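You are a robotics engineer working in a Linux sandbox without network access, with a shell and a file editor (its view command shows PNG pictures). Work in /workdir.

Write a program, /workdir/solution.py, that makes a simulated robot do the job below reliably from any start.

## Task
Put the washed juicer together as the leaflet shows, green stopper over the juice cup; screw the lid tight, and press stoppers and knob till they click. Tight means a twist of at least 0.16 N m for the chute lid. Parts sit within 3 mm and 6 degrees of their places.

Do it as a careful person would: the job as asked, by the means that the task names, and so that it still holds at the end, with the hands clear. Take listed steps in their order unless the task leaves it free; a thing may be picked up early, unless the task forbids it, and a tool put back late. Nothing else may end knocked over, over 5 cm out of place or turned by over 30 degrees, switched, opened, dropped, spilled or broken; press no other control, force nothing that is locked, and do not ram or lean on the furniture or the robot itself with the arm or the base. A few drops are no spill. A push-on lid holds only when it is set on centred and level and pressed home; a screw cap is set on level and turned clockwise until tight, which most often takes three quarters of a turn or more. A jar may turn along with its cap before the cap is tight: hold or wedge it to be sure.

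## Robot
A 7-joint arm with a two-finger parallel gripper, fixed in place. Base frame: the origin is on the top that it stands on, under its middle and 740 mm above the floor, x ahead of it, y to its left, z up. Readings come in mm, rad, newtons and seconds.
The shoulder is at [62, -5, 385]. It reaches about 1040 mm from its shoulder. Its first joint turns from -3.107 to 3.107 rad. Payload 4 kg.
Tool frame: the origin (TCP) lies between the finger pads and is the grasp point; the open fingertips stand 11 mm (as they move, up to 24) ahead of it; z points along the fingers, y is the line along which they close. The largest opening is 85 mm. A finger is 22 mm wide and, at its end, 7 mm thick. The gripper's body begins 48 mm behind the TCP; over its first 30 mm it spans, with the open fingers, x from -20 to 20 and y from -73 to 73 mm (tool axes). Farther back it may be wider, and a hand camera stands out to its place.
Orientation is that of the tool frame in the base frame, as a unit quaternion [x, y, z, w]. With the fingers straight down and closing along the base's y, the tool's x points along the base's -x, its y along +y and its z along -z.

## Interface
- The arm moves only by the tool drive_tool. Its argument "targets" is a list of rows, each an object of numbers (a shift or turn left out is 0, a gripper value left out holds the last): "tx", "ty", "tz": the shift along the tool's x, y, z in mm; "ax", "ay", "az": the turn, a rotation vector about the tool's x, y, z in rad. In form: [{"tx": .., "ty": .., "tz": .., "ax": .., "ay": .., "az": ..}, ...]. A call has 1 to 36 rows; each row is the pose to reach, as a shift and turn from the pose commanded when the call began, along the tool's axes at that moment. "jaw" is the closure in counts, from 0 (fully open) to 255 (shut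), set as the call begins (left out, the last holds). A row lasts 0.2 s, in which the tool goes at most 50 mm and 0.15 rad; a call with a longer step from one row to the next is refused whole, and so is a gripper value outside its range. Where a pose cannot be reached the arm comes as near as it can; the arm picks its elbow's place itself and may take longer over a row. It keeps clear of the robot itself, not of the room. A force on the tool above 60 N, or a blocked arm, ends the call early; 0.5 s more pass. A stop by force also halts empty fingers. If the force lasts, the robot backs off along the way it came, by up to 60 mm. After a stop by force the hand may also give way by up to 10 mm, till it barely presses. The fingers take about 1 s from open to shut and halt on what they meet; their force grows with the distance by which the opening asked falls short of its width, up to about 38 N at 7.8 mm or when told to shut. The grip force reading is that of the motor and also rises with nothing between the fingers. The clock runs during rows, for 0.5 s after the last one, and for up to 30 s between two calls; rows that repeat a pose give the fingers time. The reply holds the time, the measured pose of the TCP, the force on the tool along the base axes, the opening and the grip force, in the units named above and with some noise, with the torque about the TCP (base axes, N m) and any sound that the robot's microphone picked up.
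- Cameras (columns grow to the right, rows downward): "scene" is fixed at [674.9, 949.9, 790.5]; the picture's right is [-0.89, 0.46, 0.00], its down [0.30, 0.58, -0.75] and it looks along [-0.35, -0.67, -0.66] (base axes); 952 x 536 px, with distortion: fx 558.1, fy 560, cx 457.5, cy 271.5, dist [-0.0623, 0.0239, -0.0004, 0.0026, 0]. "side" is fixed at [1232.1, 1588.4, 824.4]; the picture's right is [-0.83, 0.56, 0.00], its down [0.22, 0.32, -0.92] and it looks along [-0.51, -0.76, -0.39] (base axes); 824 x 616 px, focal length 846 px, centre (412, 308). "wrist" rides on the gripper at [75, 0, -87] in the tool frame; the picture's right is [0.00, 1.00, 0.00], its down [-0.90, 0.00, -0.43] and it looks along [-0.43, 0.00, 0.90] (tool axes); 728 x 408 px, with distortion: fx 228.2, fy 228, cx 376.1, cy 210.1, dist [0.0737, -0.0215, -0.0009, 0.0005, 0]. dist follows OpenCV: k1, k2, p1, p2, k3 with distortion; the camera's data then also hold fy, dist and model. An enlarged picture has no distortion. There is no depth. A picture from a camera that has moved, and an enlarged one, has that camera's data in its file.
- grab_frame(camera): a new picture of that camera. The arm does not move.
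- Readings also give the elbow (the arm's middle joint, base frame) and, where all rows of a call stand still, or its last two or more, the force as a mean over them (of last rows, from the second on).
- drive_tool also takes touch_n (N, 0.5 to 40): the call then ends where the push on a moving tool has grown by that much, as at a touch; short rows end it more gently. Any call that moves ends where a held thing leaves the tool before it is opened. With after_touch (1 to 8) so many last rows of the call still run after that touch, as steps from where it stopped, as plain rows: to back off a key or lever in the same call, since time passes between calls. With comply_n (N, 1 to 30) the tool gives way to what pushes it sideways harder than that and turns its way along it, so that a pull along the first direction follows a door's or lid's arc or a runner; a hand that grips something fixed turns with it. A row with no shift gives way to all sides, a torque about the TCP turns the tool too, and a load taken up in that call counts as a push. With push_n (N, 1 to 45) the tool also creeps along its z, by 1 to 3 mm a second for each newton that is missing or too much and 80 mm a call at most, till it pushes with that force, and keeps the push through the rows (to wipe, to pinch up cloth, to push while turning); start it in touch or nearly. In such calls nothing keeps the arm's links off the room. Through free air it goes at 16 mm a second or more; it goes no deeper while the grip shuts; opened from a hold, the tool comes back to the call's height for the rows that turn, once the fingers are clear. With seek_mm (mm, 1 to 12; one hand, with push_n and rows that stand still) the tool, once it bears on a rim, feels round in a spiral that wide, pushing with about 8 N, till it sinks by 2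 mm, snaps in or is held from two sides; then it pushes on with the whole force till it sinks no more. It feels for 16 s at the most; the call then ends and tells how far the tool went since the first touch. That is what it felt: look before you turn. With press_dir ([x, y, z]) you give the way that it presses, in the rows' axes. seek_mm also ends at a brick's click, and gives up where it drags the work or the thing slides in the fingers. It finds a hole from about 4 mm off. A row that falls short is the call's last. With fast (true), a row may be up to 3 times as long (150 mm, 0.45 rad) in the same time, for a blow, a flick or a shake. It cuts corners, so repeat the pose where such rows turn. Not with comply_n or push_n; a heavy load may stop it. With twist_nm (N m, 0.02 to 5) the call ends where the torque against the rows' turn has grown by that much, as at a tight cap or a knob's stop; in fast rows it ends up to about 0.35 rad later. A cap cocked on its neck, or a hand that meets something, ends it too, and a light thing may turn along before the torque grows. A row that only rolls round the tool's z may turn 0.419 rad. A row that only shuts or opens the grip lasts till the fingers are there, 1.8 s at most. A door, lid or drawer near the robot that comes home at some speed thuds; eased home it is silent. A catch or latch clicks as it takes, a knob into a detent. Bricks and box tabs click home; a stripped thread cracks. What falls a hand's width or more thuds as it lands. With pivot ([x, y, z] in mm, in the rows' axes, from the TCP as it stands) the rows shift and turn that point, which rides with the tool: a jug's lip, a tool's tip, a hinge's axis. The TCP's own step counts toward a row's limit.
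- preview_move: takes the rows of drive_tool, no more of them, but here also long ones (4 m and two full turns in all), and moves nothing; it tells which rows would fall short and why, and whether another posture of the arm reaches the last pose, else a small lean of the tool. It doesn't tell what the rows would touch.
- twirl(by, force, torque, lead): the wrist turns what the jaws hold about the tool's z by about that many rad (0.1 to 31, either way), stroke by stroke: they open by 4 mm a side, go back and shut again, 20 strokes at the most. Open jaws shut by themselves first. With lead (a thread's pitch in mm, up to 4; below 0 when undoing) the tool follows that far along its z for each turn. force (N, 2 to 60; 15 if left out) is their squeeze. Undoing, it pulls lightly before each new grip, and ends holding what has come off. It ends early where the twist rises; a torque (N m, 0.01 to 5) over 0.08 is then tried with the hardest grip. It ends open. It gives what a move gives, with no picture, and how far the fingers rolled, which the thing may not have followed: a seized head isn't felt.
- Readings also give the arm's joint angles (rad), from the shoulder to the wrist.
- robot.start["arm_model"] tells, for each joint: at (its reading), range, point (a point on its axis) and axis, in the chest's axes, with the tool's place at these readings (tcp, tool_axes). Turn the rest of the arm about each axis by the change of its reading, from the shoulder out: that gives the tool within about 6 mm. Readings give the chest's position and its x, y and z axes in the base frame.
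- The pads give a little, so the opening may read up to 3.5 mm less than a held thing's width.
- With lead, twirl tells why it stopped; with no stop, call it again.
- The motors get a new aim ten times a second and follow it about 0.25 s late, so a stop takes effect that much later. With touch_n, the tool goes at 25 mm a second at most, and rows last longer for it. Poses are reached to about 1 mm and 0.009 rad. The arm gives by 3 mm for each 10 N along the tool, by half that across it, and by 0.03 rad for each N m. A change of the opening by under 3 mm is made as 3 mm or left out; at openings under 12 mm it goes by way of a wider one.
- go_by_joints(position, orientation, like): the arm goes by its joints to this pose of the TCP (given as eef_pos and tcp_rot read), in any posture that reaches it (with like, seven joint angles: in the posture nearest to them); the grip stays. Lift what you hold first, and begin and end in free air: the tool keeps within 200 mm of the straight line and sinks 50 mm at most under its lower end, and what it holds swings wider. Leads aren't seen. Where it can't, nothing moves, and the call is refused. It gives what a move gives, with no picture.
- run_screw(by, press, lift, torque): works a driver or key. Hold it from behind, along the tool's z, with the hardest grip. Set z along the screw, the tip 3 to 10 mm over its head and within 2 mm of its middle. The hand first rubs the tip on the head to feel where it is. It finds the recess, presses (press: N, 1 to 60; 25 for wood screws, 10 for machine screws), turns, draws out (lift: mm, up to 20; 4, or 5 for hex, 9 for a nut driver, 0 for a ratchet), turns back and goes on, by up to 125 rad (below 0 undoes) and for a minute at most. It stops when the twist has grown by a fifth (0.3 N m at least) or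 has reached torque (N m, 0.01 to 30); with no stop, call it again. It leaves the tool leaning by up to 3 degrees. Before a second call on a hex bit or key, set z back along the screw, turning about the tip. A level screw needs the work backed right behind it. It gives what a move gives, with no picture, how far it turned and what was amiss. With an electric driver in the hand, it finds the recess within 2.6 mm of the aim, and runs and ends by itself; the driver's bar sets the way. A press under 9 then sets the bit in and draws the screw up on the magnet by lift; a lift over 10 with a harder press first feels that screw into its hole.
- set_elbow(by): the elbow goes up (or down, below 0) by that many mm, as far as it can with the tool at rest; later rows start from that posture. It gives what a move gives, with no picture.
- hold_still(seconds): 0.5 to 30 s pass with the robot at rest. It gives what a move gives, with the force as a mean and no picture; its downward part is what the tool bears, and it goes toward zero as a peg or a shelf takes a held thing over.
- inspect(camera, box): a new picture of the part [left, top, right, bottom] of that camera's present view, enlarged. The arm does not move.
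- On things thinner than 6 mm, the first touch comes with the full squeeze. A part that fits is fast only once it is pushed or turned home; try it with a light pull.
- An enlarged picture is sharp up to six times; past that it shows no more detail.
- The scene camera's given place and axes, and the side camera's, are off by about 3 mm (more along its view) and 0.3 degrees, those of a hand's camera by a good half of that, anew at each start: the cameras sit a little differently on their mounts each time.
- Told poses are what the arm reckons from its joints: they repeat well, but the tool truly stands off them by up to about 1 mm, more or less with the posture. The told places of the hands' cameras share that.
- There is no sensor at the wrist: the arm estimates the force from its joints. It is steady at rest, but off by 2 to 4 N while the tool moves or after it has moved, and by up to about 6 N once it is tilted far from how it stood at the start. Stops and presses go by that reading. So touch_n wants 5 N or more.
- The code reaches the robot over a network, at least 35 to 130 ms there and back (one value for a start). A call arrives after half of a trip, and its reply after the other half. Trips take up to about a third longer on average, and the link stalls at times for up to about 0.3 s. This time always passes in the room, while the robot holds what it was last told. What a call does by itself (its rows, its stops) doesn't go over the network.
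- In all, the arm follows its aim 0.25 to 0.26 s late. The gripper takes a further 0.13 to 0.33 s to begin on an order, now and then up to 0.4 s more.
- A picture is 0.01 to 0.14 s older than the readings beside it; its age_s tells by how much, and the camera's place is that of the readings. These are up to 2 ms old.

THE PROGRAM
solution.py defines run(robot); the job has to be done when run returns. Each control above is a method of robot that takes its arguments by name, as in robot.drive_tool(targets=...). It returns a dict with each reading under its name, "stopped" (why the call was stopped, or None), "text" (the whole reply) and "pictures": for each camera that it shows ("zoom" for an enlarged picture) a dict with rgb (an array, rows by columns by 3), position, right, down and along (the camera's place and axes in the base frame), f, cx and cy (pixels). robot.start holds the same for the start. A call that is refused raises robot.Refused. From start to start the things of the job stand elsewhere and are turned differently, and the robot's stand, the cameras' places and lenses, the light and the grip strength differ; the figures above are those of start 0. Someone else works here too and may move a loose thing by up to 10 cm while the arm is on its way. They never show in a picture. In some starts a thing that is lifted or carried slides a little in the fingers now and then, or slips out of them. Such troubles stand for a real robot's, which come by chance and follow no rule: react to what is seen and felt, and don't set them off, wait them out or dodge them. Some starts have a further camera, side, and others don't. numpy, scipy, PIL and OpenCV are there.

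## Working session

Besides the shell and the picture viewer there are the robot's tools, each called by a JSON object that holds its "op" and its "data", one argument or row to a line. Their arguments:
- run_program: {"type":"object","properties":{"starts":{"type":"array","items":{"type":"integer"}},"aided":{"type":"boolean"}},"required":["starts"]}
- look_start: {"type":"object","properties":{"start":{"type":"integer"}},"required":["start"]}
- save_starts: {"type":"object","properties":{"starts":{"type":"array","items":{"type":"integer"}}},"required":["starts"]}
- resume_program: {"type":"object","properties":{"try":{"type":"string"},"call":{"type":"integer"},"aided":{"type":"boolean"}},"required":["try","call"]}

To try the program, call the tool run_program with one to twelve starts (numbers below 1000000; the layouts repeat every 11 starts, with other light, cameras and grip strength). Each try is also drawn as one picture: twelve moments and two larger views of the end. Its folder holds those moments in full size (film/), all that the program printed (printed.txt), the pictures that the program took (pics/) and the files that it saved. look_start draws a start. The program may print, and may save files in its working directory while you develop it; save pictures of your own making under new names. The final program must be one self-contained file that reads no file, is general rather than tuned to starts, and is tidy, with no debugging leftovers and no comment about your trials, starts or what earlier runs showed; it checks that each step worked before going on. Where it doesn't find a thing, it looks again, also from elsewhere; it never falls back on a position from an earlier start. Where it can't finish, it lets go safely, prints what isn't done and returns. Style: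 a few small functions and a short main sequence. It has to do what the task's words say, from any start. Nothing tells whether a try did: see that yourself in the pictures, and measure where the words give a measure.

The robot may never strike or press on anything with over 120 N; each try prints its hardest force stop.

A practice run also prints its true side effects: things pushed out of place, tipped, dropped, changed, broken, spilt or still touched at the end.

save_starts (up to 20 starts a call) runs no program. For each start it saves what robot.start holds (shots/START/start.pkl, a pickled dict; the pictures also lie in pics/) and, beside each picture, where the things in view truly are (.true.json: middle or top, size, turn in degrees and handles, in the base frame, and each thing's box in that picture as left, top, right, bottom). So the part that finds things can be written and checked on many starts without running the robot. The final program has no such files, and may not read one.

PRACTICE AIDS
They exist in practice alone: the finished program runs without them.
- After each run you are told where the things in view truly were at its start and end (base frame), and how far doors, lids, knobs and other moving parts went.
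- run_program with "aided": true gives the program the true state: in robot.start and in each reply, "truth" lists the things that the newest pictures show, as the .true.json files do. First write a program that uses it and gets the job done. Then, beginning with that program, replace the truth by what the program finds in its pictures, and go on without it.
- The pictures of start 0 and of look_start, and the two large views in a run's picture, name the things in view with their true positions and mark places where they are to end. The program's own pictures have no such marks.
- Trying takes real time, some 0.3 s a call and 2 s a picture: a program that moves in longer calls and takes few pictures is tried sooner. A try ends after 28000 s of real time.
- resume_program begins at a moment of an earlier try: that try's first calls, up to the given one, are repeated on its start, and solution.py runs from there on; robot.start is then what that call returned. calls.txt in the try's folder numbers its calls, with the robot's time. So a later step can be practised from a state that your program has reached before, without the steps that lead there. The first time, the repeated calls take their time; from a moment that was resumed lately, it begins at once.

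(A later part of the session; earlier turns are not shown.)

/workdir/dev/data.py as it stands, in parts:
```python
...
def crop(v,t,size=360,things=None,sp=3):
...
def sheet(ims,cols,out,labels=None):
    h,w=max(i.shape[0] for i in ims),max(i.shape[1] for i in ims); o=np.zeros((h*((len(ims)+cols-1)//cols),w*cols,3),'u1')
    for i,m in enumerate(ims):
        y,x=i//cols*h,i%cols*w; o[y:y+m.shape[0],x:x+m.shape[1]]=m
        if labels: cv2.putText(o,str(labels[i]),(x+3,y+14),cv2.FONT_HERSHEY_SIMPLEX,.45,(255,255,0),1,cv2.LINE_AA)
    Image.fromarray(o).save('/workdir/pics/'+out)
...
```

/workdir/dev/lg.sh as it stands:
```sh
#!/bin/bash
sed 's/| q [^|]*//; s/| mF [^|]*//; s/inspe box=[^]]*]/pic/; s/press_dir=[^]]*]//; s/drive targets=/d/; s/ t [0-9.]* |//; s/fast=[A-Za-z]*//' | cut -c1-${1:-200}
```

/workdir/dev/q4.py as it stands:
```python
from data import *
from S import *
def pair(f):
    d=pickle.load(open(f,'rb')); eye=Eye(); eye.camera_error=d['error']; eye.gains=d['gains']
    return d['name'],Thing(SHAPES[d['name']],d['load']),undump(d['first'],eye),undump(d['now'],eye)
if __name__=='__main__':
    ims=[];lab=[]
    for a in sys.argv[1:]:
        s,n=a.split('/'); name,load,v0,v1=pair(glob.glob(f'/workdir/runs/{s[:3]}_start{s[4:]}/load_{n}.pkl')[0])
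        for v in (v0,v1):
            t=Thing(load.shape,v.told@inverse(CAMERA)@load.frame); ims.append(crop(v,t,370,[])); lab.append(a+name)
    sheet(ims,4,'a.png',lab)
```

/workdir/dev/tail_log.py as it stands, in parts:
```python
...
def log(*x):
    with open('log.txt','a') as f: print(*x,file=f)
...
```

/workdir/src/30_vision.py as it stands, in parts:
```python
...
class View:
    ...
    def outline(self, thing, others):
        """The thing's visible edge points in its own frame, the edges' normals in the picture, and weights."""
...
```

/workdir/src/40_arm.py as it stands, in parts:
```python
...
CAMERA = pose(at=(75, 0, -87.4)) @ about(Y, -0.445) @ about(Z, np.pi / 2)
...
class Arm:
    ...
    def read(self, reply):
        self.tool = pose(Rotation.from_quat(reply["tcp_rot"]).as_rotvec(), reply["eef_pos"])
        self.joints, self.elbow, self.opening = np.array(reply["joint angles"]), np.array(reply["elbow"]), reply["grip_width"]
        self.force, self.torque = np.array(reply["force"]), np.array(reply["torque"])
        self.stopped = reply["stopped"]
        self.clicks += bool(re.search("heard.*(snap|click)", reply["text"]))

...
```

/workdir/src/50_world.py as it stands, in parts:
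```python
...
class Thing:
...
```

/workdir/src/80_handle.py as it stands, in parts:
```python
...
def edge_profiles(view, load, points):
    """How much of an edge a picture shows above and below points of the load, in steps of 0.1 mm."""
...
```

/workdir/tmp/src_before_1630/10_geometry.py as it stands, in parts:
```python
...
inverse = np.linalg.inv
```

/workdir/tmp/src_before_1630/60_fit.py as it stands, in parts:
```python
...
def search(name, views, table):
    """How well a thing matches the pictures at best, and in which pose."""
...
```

View /workdir/pics/a.png

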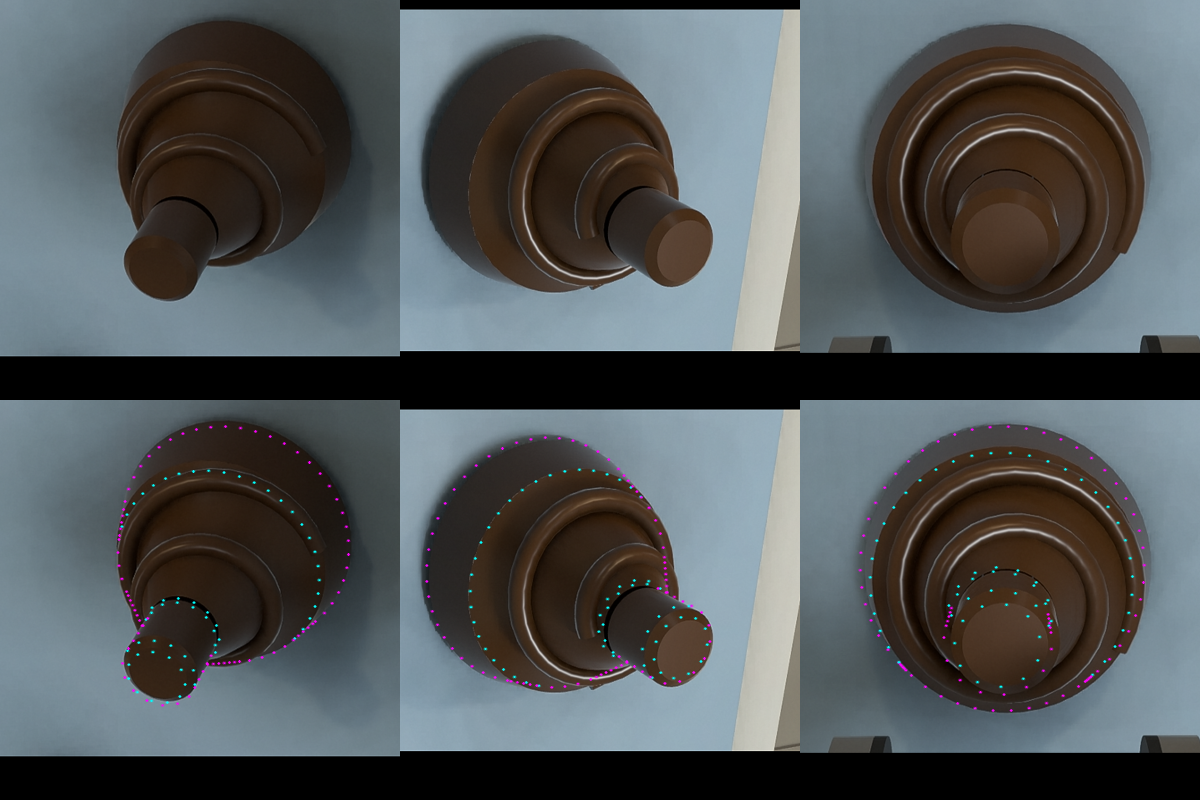

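```bash
cd /workdir; awk '/===== yellow/{f=1} /===== green/{f=0} f' runs/022_start45/log.txt | grep -E "^[a-zT]|touch_n=7|seek|believed|jaw=22" | grep -vE "kept|doubtful" | dev/lg.sh 170 | head -70
```

```text
study yellow stopper [0.65] [ 166.79 -448.78   21.87] [-0.45  0.89 -0.01]
plan yellow stopper [(13.5, True)]
before yellow stopper 0.54 0.54 [0. 0. 0.] [ 166.79 -448.78   21.87] [-0.45  0.89 -0.01]
#345 d1 jaw=224 p [162.0, -439.4, 44.1] | F [-2.1, 0.3, 1.3] | T [0.04, -0.17, 0.0] | w 17.0 | gf 19.8 | 
#346 pic  TRUE [167.0, -449.0, 21.0] tilt 90 yaw 23.0 true-believed in tool [-0.27 -0.16  0.62] tilt 90.7
held yellow stopper correction [ 0.39 -0.36  0.2 ]
#350 pic  TRUE [218.0, -253.0, 199.0] tilt 1 yaw -123.0 true-believed in tool [-0.49 -0.16  0.47] tilt 0.5
aim drum [ 0.59 -0.26 -0.28]
#351 pic  TRUE [218.0, -253.0, 199.0] tilt 1 yaw -123.0 true-believed in tool [-0.49 -0.16  0.47] tilt 0.5
slid? 0.0 3.73
#354 d5 touch_n=7 p [200.5, -269.3, 182.0] | F [-3.8, -0.4, -2.1] | T [0.42, -0.75, -0.62] | w 17.8 | gf 21.7 | stopped in row 5 TOUCH | 
down off [-0.64  0.41  7.3 ]
#359 d1 touch_n=7 p [161.1, -438.8, 45.5] | F [-0.3, 0.0, 0.6] | T [0.15, 0.1, -0.12] | w 17.8 | gf 21.7 | 
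down off [-0.61 -0.05  1.17]
TROUBLE yellow stopper: it does not go in
#360 d6 touch_n=7 p [161.2, -438.7, 44.3] | F [-0.9, -0.3, 1.3] | T [0.27, -0.04, -0.09] | w 17.8 | gf 21.8 | stopped in row 3 TOUCH | 
study yellow stopper [0.66] [ 166.08 -448.28   21.75] [-0.45  0.89 -0.01]
plan yellow stopper [(13.5, True)]
before yellow stopper 0.56 0.56 [0. 0. 0.] [ 166.08 -448.28   21.75] [-0.45  0.89 -0.01]
#380 d1 jaw=224 p [161.4, -438.7, 44.1] | F [-1.5, 0.5, 0.5] | T [-0.04, -0.04, -0.14] | w 16.6 | gf 31.5 | 
#381 pic  TRUE [166.0, -448.0, 21.0] tilt 90 yaw 23.0 true-believed in tool [-0.71  0.01  0.46] tilt 90.8
held yellow stopper correction [ 0.32 -0.28  0.16]
#385 pic  TRUE [217.0, -253.0, 200.0] tilt 2 yaw -123.0 true-believed in tool [-0.48 -0.2   0.26] tilt 0.2
aim drum [ 0.57 -0.26 -0.24]
#386 pic  TRUE [217.0, -253.0, 200.0] tilt 2 yaw -123.0 true-believed in tool [-0.48 -0.2   0.26] tilt 0.2
slid? 0.0 3.83
#390 d5 touch_n=7 p [200.8, -269.3, 181.7] | F [-3.5, -0.6, -2.0] | T [0.43, -0.78, -0.45] | w 17.8 | gf 32.1 | stopped in row 5 TOUCH | 
down off [-0.34  0.43  7.12]
#396 d1 touch_n=7 p [161.0, -438.5, 45.4] | F [-0.8, 0.8, 1.7] | T [0.03, 0.04, -0.28] | w 17.8 | gf 32.4 | 
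down off [-0.11 -0.17  1.18]
TROUBLE yellow stopper: it does not go in
#397 d6 touch_n=7 p [161.3, -438.2, 44.1] | F [-1.4, 0.8, 1.5] | T [0.03, 0.05, -0.14] | w 17.8 | gf 31.5 | stopped in row 3 TOUCH | 
study yellow stopper [0.66] [ 166.17 -448.04   21.76] [-0.44  0.9  -0.01]
plan yellow stopper [(13.5, True)]
before yellow stopper 0.58 0.58 [0. 0. 0.] [ 166.17 -448.04   21.76] [-0.44  0.9  -0.01]
#420 d1 jaw=224 p [161.3, -438.7, 43.6] | F [0.0, 1.7, 0.1] | T [-0.2, 0.14, -0.35] | w 16.6 | gf 31.9 | 
#421 pic  TRUE [166.0, -448.0, 21.0] tilt 90 yaw 25.0 true-believed in tool [-0.53 -0.47  0.56] tilt 90.7
held yellow stopper correction [ 0.37 -0.41  0.18]
#425 pic  TRUE [215.0, -254.0, 202.0] tilt 1 yaw -121.0 true-believed in tool [-0.62  0.02 -0.52] tilt 0.4
aim drum [ 0.06  0.15 -0.24]
#426 pic  TRUE [215.0, -254.0, 202.0] tilt 1 yaw -121.0 true-believed in tool [-0.62  0.02 -0.52] tilt 0.4
slid? 0.0 2.83
#428 d5 touch_n=7 p [201.0, -268.8, 181.2] | F [-0.9, 0.4, -3.4] | T [0.5, -0.63, -0.5] | w 17.8 | gf 31.6 | stopped in row 5 TOUCH | 
down off [-0.26  0.36  6.69]
#434 d2 touch_n=7 p [161.0, -438.1, 44.5] | F [0.1, 1.5, 2.1] | T [-0.07, 0.23, -0.21] | w 17.8 | gf 31.9 | 
down off [-0.55 -0.16  0.85]
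TROUBLE yellow stopper: it does not go in
#435 d6 touch_n=7 p [161.3, -438.1, 43.5] | F [-0.2, 0.9, 2.2] | T [0.06, 0.16, -0.3] | w 17.8 | gf 32.1 | stopped in row 3 TOUCH | 
study yellow stopper [0.64] [ 165.68 -447.88   22.07] [-0.45  0.89 -0.03]
plan yellow stopper [(13.5, True)]
before yellow stopper 0.56 0.56 [0. 0. 0.] [ 165.68 -447.88   22.07] [-0.45  0.89 -0.03]
#456 d1 jaw=224 p [160.8, -438.5, 43.9] | F [-0.1, 1.0, -0.5] | T [-0.13, 0.08, -0.21] | w 16.6 | gf 31.7 | 
#457 pic  TRUE [165.0, -448.0, 21.0] tilt 90 yaw 27.0 true-believed in tool [-0.72  0.47  0.73] tilt 90.7
held yellow stopper correction [ 0.31 -0.32  0.16]
#461 pic  TRUE [216.0, -253.0, 200.0] tilt 1 yaw -123.0 true-believed in tool [-0.63 -0.29  0.22] tilt 0.3
aim drum [ 0.34  0.02 -0.35]
#462 pic  TRUE [216.0, -253.0, 200.0] tilt 1 yaw -123.0 true-believed in tool [-0.63 -0.29  0.22] tilt 0.3
slid? 0.0 3.51
#464 d5 touch_n=7 p [200.8, -268.6, 175.8] | F [-1.7, -0.1, 0.3] | T [0.27, -0.51, -0.3] | w 17.8 | gf 32.2 | 
down off [-0.44  0.5   1.27]
study yellow stopper [0.66] [ 217.31 -252.66  163.7 ] [ 0. -0.  1.]
measured yellow stopper [0.64 0.64 0.64 0.61] [0.72 0.78 0.61] [-0.2  -0.15 -0.  ] tilt 0.3
aim yellow stopper [ 0.17 -0.05 -0.02]
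pressed yellow stopper 1 [-3.7  1.1 39.5] [ 0.88  0.24 -2.35]
```

```bash
cd /workdir; for r in runs/021_* runs/022_*; do awk '/===== yellow/{f=1} /===== seal/{f=0} f' $r/log.txt | grep -B3 "down off" | grep -E "touch_n=7|down off" | dev/lg.sh 150 | paste - - | sed 's/| w .*| gf [0-9.]* |//; s/touch_n=7//' | sed "s/^/${r:14} /"; done; awk '/===== yellow/{f=1} /===== green/{f=0} f' runs/022_start45/log.txt | grep -E "^#(35[2-5]|463|464|465) " | cut -c1-230
```

```text
33 #347 d5  p [321.3, 15.4, 179.0] | F [-0.7, 1.0, -0.5] | T [-0.07, 0.03, -0.06]  stops so far 1 | 	down off [-0.09  0.11  0.6 ]
33 #405 d1  p [419.4, 341.3, 41.2] | F [0.6, -0.5, -1.9] | T [-0.04, 0.07, -0.02]  stops so far 1 | 	down off [ 0.36 -0.02  1.4 ]
33 #441 d5  p [300.2, 197.9, 179.5] | F [-0.4, -0.1, 1.3] | T [-0.47, -0.2, 0.07]  stops so far 1 | 	down off [0.14 0.42 1.91]
43 #418 d5  p [308.3, -151.3, 179.4] | F [-1.1, -0.4, 0.4] | T [0.0, -0.14, -0.33]  stops so far 2, the hardest at 60 N | 	down off [-0.14 -0.03  1.27]
43 #475 d5  p [421.7, 1.5, 179.1] | F [0.9, -1.1, -0.5] | T [0.23, 0.03, -0.13]  stops so far 2, the hardest at 60 N | 	down off [ 0.59 -0.05  1.04]
13 #347 d5  p [315.9, 49.1, 188.8] | F [0.6, 0.4, 1.7] | T [-0.07, 0.43, 0.07]  stopped in row 4 TOUCH | 	down off [ 0.15 -0.52 10.15]
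13 #355 d2  p [467.7, 186.2, 42.3] | F [-0.1, -0.2, 1.3] | T [0.11, -0.17, -0.06]  	down off [0.61 0.38 1.36]
13 #392 d5  p [315.7, 50.2, 179.8] | F [1.2, -0.6, 1.6] | T [-0.22, 0.16, 0.13]  	down off [-0.    0.5   1.18]
13 #450 d2  p [320.5, -234.1, 41.8] | F [3.2, 1.5, 0.0] | T [-0.31, 0.45, 0.16]  	down off [-0.76 -0.32  1.07]
13 #492 d5  p [297.8, 247.2, 179.4] | F [0.0, 2.8, 1.8] | T [0.39, -0.19, -0.23]  	down off [-0.19  0.27  1.05]
45 #354 d5  p [200.5, -269.3, 182.0] | F [-3.8, -0.4, -2.1] | T [0.42, -0.75, -0.62]  stopped in row 5 TOUCH | 	down off [-0.64  0.41  7.3 ]
45 #359 d1  p [161.1, -438.8, 45.5] | F [-0.3, 0.0, 0.6] | T [0.15, 0.1, -0.12]  	down off [-0.61 -0.05  1.17]
45 #390 d5  p [200.8, -269.3, 181.7] | F [-3.5, -0.6, -2.0] | T [0.43, -0.78, -0.45]  stopped in row 5 TOUCH | 	down off [-0.34  0.43  7.12]
45 #396 d1  p [161.0, -438.5, 45.4] | F [-0.8, 0.8, 1.7] | T [0.03, 0.04, -0.28]  	down off [-0.11 -0.17  1.18]
45 #428 d5  p [201.0, -268.8, 181.2] | F [-0.9, 0.4, -3.4] | T [0.5, -0.63, -0.5]  stopped in row 5 TOUCH | 	down off [-0.26  0.36  6.69]
45 #434 d2  p [161.0, -438.1, 44.5] | F [0.1, 1.5, 2.1] | T [-0.07, 0.23, -0.21]  	down off [-0.55 -0.16  0.85]
45 #464 d5  p [200.8, -268.6, 175.8] | F [-1.7, -0.1, 0.3] | T [0.27, -0.51, -0.3]  	down off [-0.44  0.5   1.27]
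45 #518 d5  p [396.5, -242.7, 179.5] | F [0.6, 2.6, 5.0] | T [-0.09, -0.03, 0.13]  	down off [0.13 0.33 1.5 ]
47 #357 d5  p [366.3, 153.2, 180.6] | F [-1.1, 1.7, -0.8] | T [-0.03, 0.05, -0.04]  	down off [ 0.31 -0.09  1.07]
47 #413 d2  p [526.9, 74.0, 42.3] | F [1.8, -0.4, 0.2] | T [0.18, 0.33, 0.06]  	down off [-0.5   0.33  0.79]
47 #453 d5  p [345.9, 344.9, 178.8] | F [2.1, -0.6, 2.1] | T [0.3, 0.34, 0.11]  	down off [-0.19  0.59  0.87]
51 #324 d5  p [365.8, -153.3, 179.2] | F [-0.3, 2.2, 5.2] | T [-0.87, -0.03, -0.02]  	down off [-0.47  0.17  0.62]
51 #375 d5  p [490.8, -0.3, 179.6] | F [-0.3, -0.4, -1.2] | T [-0.07, 0.16, 0.02]  	down off [ 0.31 -0.23  1.08]
53 #342 d5  p [366.8, 96.9, 175.7] | F [0.5, -0.8, 2.0] | T [-0.26, 0.03, 0.36]  	down off [ 0.18 -0.3   1.98]
53 #392 d2  p [521.0, -145.1, 44.0] | F [0.7, -0.2, -0.3] | T [0.01, 0.1, 0.27]  	down off [-0.48 -0.39  0.62]
53 #420 d5  p [345.6, 297.5, 178.8] | F [-2.7, -2.0, 1.9] | T [0.54, -0.06, 0.5]  	down off [-0.2  -0.27  0.45]
#352 drive targets=2 touch_n=10 t 533.9 | p [201.5, -269.7, 190.1] | F [-3.7, 0.5, -0.2] | T [0.31, -0.63, -0.47] | w 17.8 | gf 21.2 | q [-1.822, 1.051, -0.187, 1.728, -0.503, 1.414, -0.34] | 
#353 drive targets=2 touch_n=10 t 534.9 | p [201.2, -269.6, 189.8] | F [-3.8, 1.5, -1.2] | T [0.34, -0.63, -0.78] | w 17.8 | gf 21.4 | q [-1.819, 1.047, -0.182, 1.73, -0.504, 1.412, -0.349] | 
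#354 drive targets=5 touch_n=7 t 536.5 | p [200.5, -269.3, 182.0] | F [-3.8, -0.4, -2.1] | T [0.42, -0.75, -0.62] | w 17.8 | gf 21.7 | q [-1.822, 1.068, -0.178, 1.726, -0.504, 1.401, -0.332] | stopped in row 5 TOUCH | 
#355 drive targets=3 fast=False t 537.7 | p [201.1, -269.5, 231.9] | F [-2.0, -0.8, -2.3] | T [0.55, -0.76, -0.39] | w 17.8 | gf 22.0 | q [-1.822, 0.953, -0.183, 1.752, -0.518, 1.473, -0.374] | 
#463 drive targets=2 touch_n=10 t 697.3 | p [201.7, -269.0, 189.7] | F [-3.7, -0.8, 0.2] | T [0.18, -0.42, -0.43] | w 17.8 | gf 31.3 | q [-1.85, 1.054, -0.227, 1.733, -0.48, 1.391, -0.374] | 
#464 drive targets=5 touch_n=7 t 698.9 | p [200.8, -268.6, 175.8] | F [-1.7, -0.1, 0.3] | T [0.27, -0.51, -0.3] | w 17.8 | gf 32.2 | q [-1.848, 1.087, -0.222, 1.724, -0.476, 1.375, -0.358] | 
#465 drive targets=1 jaw=171 t 700.1 | p [200.8, -268.6, 175.7] | F [-1.6, -0.2, 0.3] | mF [-1.73, -0.16, 0.34] | T [0.28, -0.52, -0.28] | w 27.8 | gf 0.1 | q [-1.848, 1.087, -0.222, 1.724, -0.476, 1.375, -0.358] | 
```

```bash
cd /workdir; python3 - <<'E'
import re,glob,numpy as np
np.set_printoptions(suppress=True,precision=1)
for f in sorted(glob.glob('runs/022_*/log.txt')):
    first=None;last=None;part=None;gf=None
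    L=open(f).read().split('\n')
    for i,l in enumerate(L):
        if l.startswith('====='): part=l[6:]
        m=re.search(r'TRUE (\[.*?\]) tilt (\S+) yaw (\S+) true-believed in tool \[(.*?)\] tilt (\S+)',l)
        if m: last=(np.array(m[4].split(),float),float(m[2])-float(m[5]))
        if l.startswith('held'):
            c=np.array(re.search(r'\[(.*?)\]',l)[1].split(),float); first=(last[0]-c*[1,0,1],last[1]) if last else None; gf=re.search(r'gf (\S+)',L[i-2])[1]; ih=i
        if l.startswith('slid?'):
            s,r=map(float,l.split()[1:]); d=last[0]-first[0]
            if abs(s)>.45 or r<1.6 or np.abs(d[[0,2]]).max()>1.3 or abs(last[1]-first[1])>3: print(f[14:16],part,'shift',s,r,'true',d,'tilt',round(first[1],1),round(last[1],1),'gf',gf,[x for x in L[i-4:i] if 'kept' in x])
        if 'slipped' in l:
            print(f[14:16],part,'SLIP'); 
            for x in L[ih+1:i]: print('     ',re.sub(r'\| [TFq] [^|]*','',x)[:230])
E
```

```text
13 brush shift -0.4 1.07 true [-0.   0.5 -0. ] tilt 0.0 -0.3 gf 32.9 ['kept load_02']
13 drum SLIP
      #237 drive targets=3 fast=False t 338.4 | p [245.8, -171.6, 111.0] | w 0.0 | gf 31.5 | stopped in row 3 the held thing left the tool; the commanded pose is now the measured one | 
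13 green stopper shift -2.2 0.66 true [1.  0.  1.3] tilt -0.8 0.7 gf 25.5 ['kept load_09']
13 green stopper shift 0.0 1.52 true [-0.4 -0.6 -0.3] tilt -0.3 -0.1 gf 25.2 ['kept load_10']
13 pusher SLIP
      #749 drive targets=3 fast=False t 1095.8 | p [401.3, 497.8, 152.6] | w 40.3 | gf 33.8 | 
      #750 set_e by=200 t 1097.5 | p [401.3, 498.7, 152.2] | w 40.3 | gf 34.0 | out of reach, approached as far as the arm can row 1 | 
      #751 previ targets=31 would fall short: row 17, 18, 19, 20, 21 (row 17: joint 6, 7 at its end (1 is at the shoulder); short by 6.0 mm and 1.484 rad; another posture of the  
      #752 drive targets=10 fast=False t 1100.3 | p [401.5, 497.7, 432.5] | w 40.3 | gf 33.4 | 
      #753 go_by t 1102.5 | p [404.5, 467.4, 443.6] | w 32.8 | gf 0.1 | heard thud | stopped the held thing left the tool; the commanded pose is now the measured one | 
45 brush shift 1.8 0.53 true [-0.9  1.1 -1.4] tilt 0.0 -0.3 gf 31.7 ['kept load_02']
45 brush shift -1.0 0.94 true [ 1.2  0.2 -0.7] tilt -0.3 -0.2 gf 30.7 ['kept load_03']
45 pusher shift -0.1 3.35 true [-0.3 -0.4 -0.7] tilt -2.3 1.7 gf 31.0 ['kept load_20']
47 brush shift 0.1 1.46 true [ 0.6 -0.1 -0.6] tilt 1.0 0.5 gf 40.6 ['kept load_02']
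47 pulp cup SLIP
      #172 drive targets=3 fast=False t 245.2 | p [528.2, -193.4, 132.1] | w 58.4 | gf 23.6 | 
      #173 set_e by=200 t 247.2 | p [528.3, -193.8, 131.6] | w 58.4 | gf 24.1 | out of reach, approached as far as the arm can row 1 | 
      #174 previ targets=30 would fall short: row 21, 22, 23, 24, 25, 26, 27, 28, 29, 30 (row 21: joint 6, 7 at its end (1 is at the shoulder); short by 5.0 mm and 1.309 rad; ano 
      #175 drive targets=6 fast=False t 248.8 | p [528.5, -192.5, 217.8] | w 53.1 | gf 0.1 | stopped in row 4 the held thing left the tool; the commanded pose is now the measured one | 
47 yellow stopper shift -0.6 2.02 true [-0.4  0.5  1.2] tilt -0.3 0.7 gf 37.7 ['kept load_07']
48 brush shift -0.7 1.84 true [ 1.2 -1.1 -1.4] tilt 0.0 1.8 gf 41.2 ['kept load_02']
48 sieve shift 0.6 2.72 true [ 0.1  1.4 -1.9] tilt 0.9 4.8 gf 39.9 ['kept load_06']
51 knob shift -0.1 1.5 true [ 1.5 -0.2 -0.6] tilt -1.3 0.7 gf 25.5 ['kept load_01']
51 brush shift -2.3 0.72 true [-1.   0.3 -0.4] tilt -0.3 0.7 gf 20.1 ['kept load_02']
51 brush shift -0.7 1.23 true [-1.  -0.1 -0.3] tilt -0.4 0.9 gf 19.2 ['kept load_03']
51 pulp cup shift -0.1 2.12 true [-1.7 -0.9 -0.3] tilt 0.0 -0.2 gf 19.0 ['kept load_05']
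53 knob shift 0.0 1.57 true [-1.6  1.4  1.2] tilt -1.1 0.6 gf 40.0 ['kept load_01']
53 pulp cup shift -0.1 3.09 true [-1.1  1.9  1.4] tilt 0.0 -0.1 gf 23.9 ['kept load_04']
53 lid shift 0.0 4.62 true [ 1.5 -1.6 -0.7] tilt 0.0 -0.3 gf 40.0 ['kept load_13']
```

```bash
cd /workdir/dev; export OMP_NUM_THREADS=1; cat > r5.py <<'E'
from q4 import *
def match(load,v0,v1):
    points, normals, weights = v0.outline(Thing(load.shape, v0.told @ inverse(CAMERA) @ load.frame), [])
    before, after = (edge_profiles(each, load, points) for each in (v0, v1))
    pattern = before[:, 100:-100] * (weights * normals[:, 1] ** 2)[:, None]
    m = np.array([np.sum(pattern * after[:, start:start + 41]) for start in range(201)])
    return (m.argmax()-100)/10, m.max()/np.sum(pattern*before[:,100:-100]), m[92:109].max()/np.r_[m[:88],m[113:]].max(), (weights * normals[:, 1] ** 2).sum()
ims=[];lab=[]
for f in sorted(glob.glob('/workdir/runs/022*/load_*.pkl')):
    name,load,v0,v1=pair(f); r=match(load,v0,v1)
    if abs(r[0])>.65 or r[2]<1.3:
        print(f[14:],name,np.array(r))
        if name!='brush' or len(ims)<6:
            for v in (v0,v1): ims.append(crop(v,Thing(load.shape,v.told@inverse(CAMERA)@load.frame),300,[])); lab.append(f[23:-4])
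sheet(ims,4,'a.png',lab)
E
python3 r5.py; awk '/===== yellow/{f=1} /===== green/{f=0} f' ../runs/022_start13/log.txt | grep -E "^[a-zT]|believed" | dev/lg.sh 170 2>/dev/null | head -0;  awk '/===== yellow/{f=1} /===== green/{f=0} f' ../runs/022_start13/log.txt | grep -E "^[a-zT]|believed" | ./lg.sh 170 | head -14
```

```text
022_start13/load_02.pkl brush [-0.4   0.25  1.07  3.36]
022_start13/load_09.pkl green stopper [-2.2   0.65  0.66 10.64]
022_start45/load_02.pkl brush [1.8  0.28 0.53 3.11]
022_start45/load_03.pkl brush [-1.    0.54  0.94  3.1 ]
022_start48/load_02.pkl brush [-0.7   0.36  1.84  3.32]
022_start51/load_02.pkl brush [-2.3   0.36  0.72  3.11]
022_start51/load_03.pkl brush [-0.7   0.31  1.23  3.11]
study yellow stopper [0.7] [452.15 184.6   20.77] [ 1.    0.07 -0.  ]
plan yellow stopper [(11.2, True)]
doubtful [] []
before yellow stopper 0.56 0.56 [-1.  0.  0.] [452.15 184.6   20.77] [ 1.    0.07 -0.  ]
#340 pic  TRUE [452.0, 185.0, 21.0] tilt 90 yaw 94.0 true-believed in tool [-0.15 -0.22 -0.04] tilt 89.9
held yellow stopper correction [-0.15  0.16  0.11]
#344 pic  TRUE [303.0, 64.0, 201.0] tilt 0 yaw -58.0 true-believed in tool [-1.07 -0.03 -0.51] tilt 0.4
aim drum [-0.   -0.18 -0.01]
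#345 pic  TRUE [303.0, 64.0, 201.0] tilt 0 yaw -58.0 true-believed in tool [-1.07 -0.03 -0.51] tilt 0.4
kept load_07
slid? 0.0 1.87
down off [ 0.15 -0.52 10.15]
down off [0.61 0.38 1.36]
TROUBLE yellow stopper: it does not go in
```

View /workdir/pics/a.png

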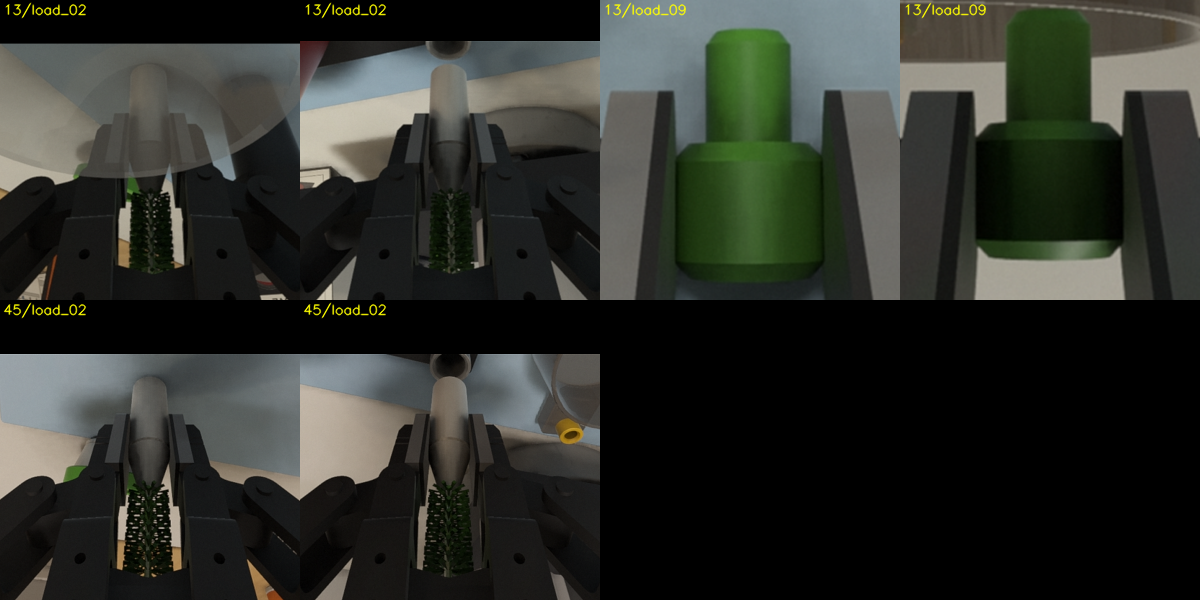

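```bash
cd /workdir; python3 - <<'E'
import re,glob,numpy as np,collections
D=collections.defaultdict(list); M=collections.defaultdict(list)
for f in sorted(glob.glob('runs/02[12]_*/log.txt')):
    for l in open(f):
        if l.startswith('====='): part=l[6:].strip()
        m=re.match(r'(down|sank|sought) off \[(.*?)\]',l)
        if m: D[part].append((f[14:16]+':' if m[1]=='down' else '>')+'%.0f'%float(m[2].split()[2]))
        m=re.match(r'measured .*? \[(.*?)\] \[(.*?)\] .*tilt (\S+)',l)
        if m: o=np.array(m[2].split(),float); M[part].append('%.1f/%.1f/%.0f'%(np.hypot(*o[:2]),o[2],float(m[3])))
for k in D: print(k,' '.join(D[k]).replace(' >','>')); print('     ',*M[k])
E
```

```text
knob 33:1 34:14>14>2 42:16>16>16>10>9 42:5>2 42:18>17>14>7>7 42:-3 42:16>14>12>7>6 42:10>10>10>10>10 42:18>16>16>3>2 43:2 13:2 45:2 47:2 48:2 51:2 53:2
      0.2/1.9/0 0.0/1.8/0 1.5/-2.7/0 0.3/0.8/0 0.4/1.8/0 0.8/2.1/0 0.4/2.0/0 0.5/1.2/0 0.2/1.6/0 0.5/1.5/1
brush 33:-3 34:-0 42:23>23>23>22>21 42:-3 42:23>23>23>8>7 42:0 42:-5 42:0 43:-3 13:-0 45:-0 45:-0 47:0 48:-0 51:-0 51:-2 53:0
      0.5/-0.2/0 0.7/-0.3/0 0.7/1.9/0 0.6/-1.9/0 1.8/-1.7/1 0.7/-2.1/0 1.5/-0.9/0 0.9/-0.5/0 1.3/-1.4/0
juice cup 33:0 34:0 43:0 13:0 45:1 47:0 48:-0 51:0 53:0
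      0.5/0.5/1 0.6/0.4/0 0.4/-0.3/0 0.3/0.3/0 0.7/1.7/1 1.1/0.6/0 0.3/-0.1/1 1.0/0.3/0 0.4/0.2/1
pulp cup 33:-0 43:-0 13:0 45:0 45:0 47:-0 48:-0 51:-0 53:1
      1.4/0.4/1 1.6/-0.7/0 0.9/0.3/1 0.7/-0.6/1 0.2/0.6/1 0.6/-0.3/1 1.0/-0.2/0 0.8/0.3/0
sieve 33:0 43:0 13:0 45:2 47:4>3 48:13>13>13>12>11 48:-0 48:13>13>12>12>12 48:-1 48:-1 48:-4 51:0 53:0
      0.8/0.5/0 0.7/-0.7/0 0.7/0.3/0 1.0/1.4/0 1.1/0.9/0 0.3/0.2/1 1.0/0.6/1
drum 33:-1 43:-2 13:-1 45:-1 47:5>4>-1 51:-2 53:-0
      1.4/-1.1/0 0.5/-2.3/0 0.8/-1.4/0 1.1/-0.6/0 1.0/-1.1/0 1.1/-1.8/0 1.3/-1.0/0
yellow stopper 33:1 43:1 13:10 13:1 13:1 45:7 45:1 45:7 45:1 45:7 45:1 45:1 47:1 51:1 53:2
      0.4/0.4/0 1.5/-0.9/0 0.2/1.0/0 1.1/0.6/0 0.6/0.1/0 0.2/-0.3/0 1.1/-0.2/0
green stopper 33:1 33:2 43:1 13:1 13:1 45:2 47:1 47:1 51:1 53:1 53:0
      2.4/-0.0/0 1.4/-0.9/0 1.5/-0.1/0 0.9/1.4/0 0.2/-0.1/0 0.4/0.3/0 0.1/-0.1/0
seal 33:0 43:-1 43:1 13:2 45:1 47:1 51:0 51:1 53:-0
      1.0/-0.5/1 0.6/-1.0/3 0.7/0.6/1 0.5/-1.2/1 0.1/0.3/2 0.5/0.8/1 1.0/-0.8/0
wiper 33:0 43:-1 13:0 45:0 47:0 51:0 53:1
      0.5/0.8/0 0.8/-0.8/0 1.1/0.4/0 1.3/1.2/1 0.4/0.6/0 0.7/0.1/0 1.0/0.7/0
strainer 33:0 43:-1 13:0 45:13>0 47:0 51:0 53:-0
      1.8/-0.1/0 2.5/-1.4/1 1.0/-0.3/0 1.1/0.2/0 0.7/0.2/1 0.4/-0.6/1 0.9/-0.4/1
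auger 33:-1 43:-2 13:-1 45:-1 51:-1 53:-1
      1.0/-0.7/2 1.3/-1.5/2 0.3/-0.7/0 0.3/0.7/0 1.0/0.4/1 0.4/0.1/0
lid 33:-0 43:-1 13:0 45:7>7>0 51:-0 53:-0
      1.1/-0.5/0 0.3/-4.4/0 0.5/-1.7/0 0.4/-5.3/0 0.3/-0.6/0 1.1/-4.4/0 0.4/0.3/0 1.1/-3.9/0 0.7/-0.6/0 1.3/-4.2/0 0.5/-0.3/0 0.9/-4.2/0
hopper 33:-2 43:-1 13:-0 45:-1 51:-1 53:-2
      0.4/0.2/1 1.6/-1.6/1 0.4/-0.7/1 0.3/0.4/1 0.2/-0.7/1 0.6/-0.5/1
pusher 33:-2 43:-1 43:-3 13:-2 45:-3 45:55>-2 51:-2 53:-2
      0.8/-2.3/1 0.0/-2.7/1 0.2/-1.9/0 4.5/-1.6/2 1.3/-1.6/0 1.5/-2.3/0 3.2/-1.6/2
```

```bash
cd /workdir; for s in 13 45 47 51 53; do f=runs/022_start$s/log.txt; echo $s previews $(grep -c previ $f) short $(grep -c "fall short" $f) byj $(grep -c go_by $f) elbow $(grep -c set_e $f) pics $(grep -c inspe $f) drives $(grep -c drive $f) homein $(grep -c "touch_n=10" $f); done; grep -h "fall short" runs/022_*/log.txt | cut -c1-170 | head -30; grep -E "^#(74[6-9]|75[0-3]) " runs/022_start13/log.txt | sed 's/| F .*| q/| q/' | cut -c1-170;  grep -E "^#(17[1-5]) " runs/022_start47/log.txt | sed 's/| F .*| q/| q/' | cut -c1-170
```

```text
13 previews 150 short 13 byj 45 elbow 9 pics 207 drives 422 homein 101
45 previews 144 short 7 byj 25 elbow 2 pics 204 drives 473 homein 131
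47 previews 127 short 7 byj 26 elbow 8 pics 176 drives 419 homein 128
51 previews 123 short 5 byj 17 elbow 4 pics 172 drives 404 homein 118
53 previews 140 short 11 byj 47 elbow 4 pics 197 drives 454 homein 121
#189 previ targets=31 would fall short: row 21, 22, 23, 24, 25, 26, 27, 28, 29, 30, 31 (row 21: joint 7 at its end (1 is at the shoulder); short by 1.0 mm and 0.489 rad; 
#264 previ targets=29 would fall short: row 22, 23, 24, 25, 26, 27, 28, 29 (row 22: joint 6, 7 at its end (1 is at the shoulder); short by 2.0 mm and 1.553 rad; another p
#280 previ targets=29 would fall short: row 22, 23, 24, 25, 26, 27, 28, 29 (row 22: joint 4 at its end (1 is at the shoulder); short by 5.0 mm and 2.635 rad; another post
#310 previ targets=29 would fall short: row 22, 23, 24, 25, 26, 27, 28, 29 (row 22: the arm would meet the robot's body; short by 3.0 mm and 1.623 rad; another posture of
#319 previ targets=29 would fall short: row 18, 19, 20, 21, 22, 23, 24, 25, 26, 27, 28, 29 (row 18: joint 7 at its end (1 is at the shoulder); short by 1.0 mm and 1.152 r
#366 previ targets=29 would fall short: row 18, 19, 20 (row 18: joint 7 at its end (1 is at the shoulder); short by 0.0 mm and 0.524 rad; another posture of the arm reach
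#424 previ targets=29 would fall short: row 17 (row 17: joint 4 at its end (1 is at the shoulder); short by 1.0 mm and 2.304 rad; another posture of the arm reaches the l
#455 previ targets=29 would fall short: row 23, 24, 25, 26, 27, 28, 29 (row 23: joint 6, 7 at its end (1 is at the shoulder); short by 3.0 mm and 0.035 rad; another postu
#466 previ targets=29 would fall short: row 17, 18, 19, 20, 21, 22, 23, 24, 25, 26, 27, 28, 29 (row 17: joint 6, 7 at its end (1 is at the shoulder); short by 2.0 mm and 
#664 previ targets=30 would fall short: row 17, 18, 19, 20 (row 17: joint 6, 7 at its end (1 is at the shoulder); short by 3.0 mm and 0.995 rad; another posture of the ar
#751 previ targets=31 would fall short: row 17, 18, 19, 20, 21 (row 17: joint 6, 7 at its end (1 is at the shoulder); short by 6.0 mm and 1.484 rad; another posture of th
#788 previ targets=29 would fall short: row 22, 23, 24, 25, 26, 27, 28, 29 (row 22: joint 6, 7 at its end (1 is at the shoulder); short by 2.0 mm and 1.239 rad; another p
#796 previ targets=29 would fall short: row 17, 18, 19, 20, 21 (row 17: joint 7 at its end (1 is at the shoulder); short by 8.0 mm and 0.803 rad; another posture of the a
#1 previ targets=29 would fall short: row 22, 23, 24, 25, 26, 27, 28, 29 (row 22: joint 4 at its end (1 is at the shoulder); short by 19.0 mm and 4.136 rad; another postu
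#66 previ targets=30 would fall short: row 20, 21, 22, 23, 24, 25, 26, 27, 28, 29, 30 (row 20: joint 6, 7 at its end (1 is at the shoulder); short by 6.0 mm and 1.239 rad
#81 previ targets=29 would fall short: row 21, 22, 23, 24, 25, 26, 27, 28, 29 (row 21: joint 6, 7 at its end (1 is at the shoulder); short by 1.0 mm and 0.576 rad; anothe
#260 previ targets=29 would fall short: row 22, 23, 24, 25, 26, 27, 28, 29 (row 22: joint 6, 7 at its end (1 is at the shoulder); short by 1.0 mm and 0.157 rad; another p
#491 previ targets=29 would fall short: row 22, 23, 24, 25, 26, 27, 28, 29 (row 22: joint 7 at its end (1 is at the shoulder); short by 1.0 mm and 0.681 rad; another post
#565 previ targets=29 would fall short: row 21, 22, 23, 24, 25, 26, 27, 28, 29 (row 21: joint 6, 7 at its end (1 is at the shoulder); short by 2.0 mm and 0.454 rad; anoth
#706 previ targets=31 would fall short: row 22, 23, 24, 25, 26, 27, 28, 29, 30, 31 (row 22: joint 7 at its end (1 is at the shoulder); short by 1.0 mm and 0.122 rad; anot
#73 previ targets=29 would fall short: row 21, 22, 23, 24, 25, 26, 27, 28, 29 (row 21: joint 7 at its end (1 is at the shoulder); short by 2.0 mm and 0.698 rad; another p
#174 previ targets=30 would fall short: row 21, 22, 23, 24, 25, 26, 27, 28, 29, 30 (row 21: joint 6, 7 at its end (1 is at the shoulder); short by 5.0 mm and 1.309 rad; a
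#202 previ targets=29 would fall short: row 22, 23, 24, 25, 26, 27, 28, 29 (row 22: joint 6, 7 at its end (1 is at the shoulder); short by 3.0 mm and 1.937 rad; another p
#234 previ targets=30 would fall short: row 21, 22, 23, 24, 25, 26, 27, 28, 29, 30 (row 21: joint 6, 7 at its end (1 is at the shoulder); short by 5.0 mm and 1.309 rad; a
#333 previ targets=29 would fall short: row 20, 21, 22, 23, 24, 25, 26, 27, 28, 29 (row 20: joint 7 at its end (1 is at the shoulder); short by 2.0 mm and 1.222 rad; anot
#419 previ targets=29 would fall short: row 18 (row 18: joint 5, 7 at its end (1 is at the shoulder); short by 1.0 mm and 0.052 rad; another posture of the arm reaches th
#488 previ targets=29 would fall short: row 22, 23, 24, 25, 26, 27, 28, 29 (row 22: joint 7 at its end (1 is at the shoulder); short by 1.0 mm and 0.89 rad; another postu
#25 previ targets=29 would fall short: row 22, 23, 24, 25, 26, 27, 28, 29 (row 22: joint 6, 7 at its end (1 is at the shoulder); short by 3.0 mm and 2.059 rad; another po
#194 previ targets=29 would fall short: row 22, 23, 24, 25, 26, 27 (row 22: joint 7 at its end (1 is at the shoulder); short by 2.0 mm and 1.012 rad; another posture of t
#215 previ targets=30 would fall short: row 22, 23, 24, 25, 26, 29, 30 (row 22: joint 6, 7 at its end (1 is at the shoulder); short by 2.0 mm and 0.157 rad; another postu
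#746 drive targets=2 touch_n=10 t 1092.7 | p [401.2, 498.9, 102.2] | q [0.688, 1.117, -0.618, 1.197, 0.653, 1.026, 1.773] | 
#747 drive targets=1 jaw=158 t 1094.5 | p [401.1, 498.9, 102.3] | q [0.688, 1.117, -0.618, 1.197, 0.653, 1.026, 1.773] | 
#748 inspe box=[230, 165, 525, 330]  TRUE [401.0, 499.0, 59.0] tilt 0 yaw 93.0 true-believed in tool [ 0.2   0.46 -0.  ] tilt 0.0
#749 drive targets=3 fast=False t 1095.8 | p [401.3, 497.8, 152.6] | q [0.677, 1.042, -0.646, 1.187, 0.62, 1.105, 1.792] | 
#750 set_e by=200 t 1097.5 | p [401.3, 498.7, 152.2] | q [0.841, 0.963, -0.265, 1.194, 0.255, 1.016, 2.012] | out of reach, approached as far as the arm can row 1 | 
#751 previ targets=31 would fall short: row 17, 18, 19, 20, 21 (row 17: joint 6, 7 at its end (1 is at the shoulder); short by 6.0 mm and 1.484 rad; another posture of th
#752 drive targets=10 fast=False t 1100.3 | p [401.5, 497.7, 432.5] | q [0.883, 0.792, -0.291, 0.604, 0.208, 1.761, 2.094] | 
#753 go_by t 1102.5 | p [404.5, 467.4, 443.6] | q [0.848, 0.71, -0.267, 0.726, 0.19, 1.721, 1.669] | heard thud | stopped the held thing left the tool; the commanded pose
#171 inspe box=[188, 163, 569, 376]  TRUE [529.0, -194.0, 55.0] tilt 0 yaw -46.0 true-believed in tool [-0.03 -0.71 -0.5 ] tilt 0.0
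#172 drive targets=3 fast=False t 245.2 | p [528.2, -193.4, 132.1] | q [0.091, 0.939, 0.834, 1.646, -0.82, 0.949, -1.309] | 
#173 set_e by=200 t 247.2 | p [528.3, -193.8, 131.6] | q [-0.222, 0.81, 0.278, 1.632, -0.29, 0.749, -1.724] | out of reach, approached as far as the arm can row 1 | 
#174 previ targets=30 would fall short: row 21, 22, 23, 24, 25, 26, 27, 28, 29, 30 (row 21: joint 6, 7 at its end (1 is at the shoulder); short by 5.0 mm and 1.309 rad; a
#175 drive targets=6 fast=False t 248.8 | p [528.5, -192.5, 217.8] | q [-0.187, 0.668, 0.332, 1.574, -0.248, 0.942, -1.759] | stopped in row 4 the held thing left the too
```

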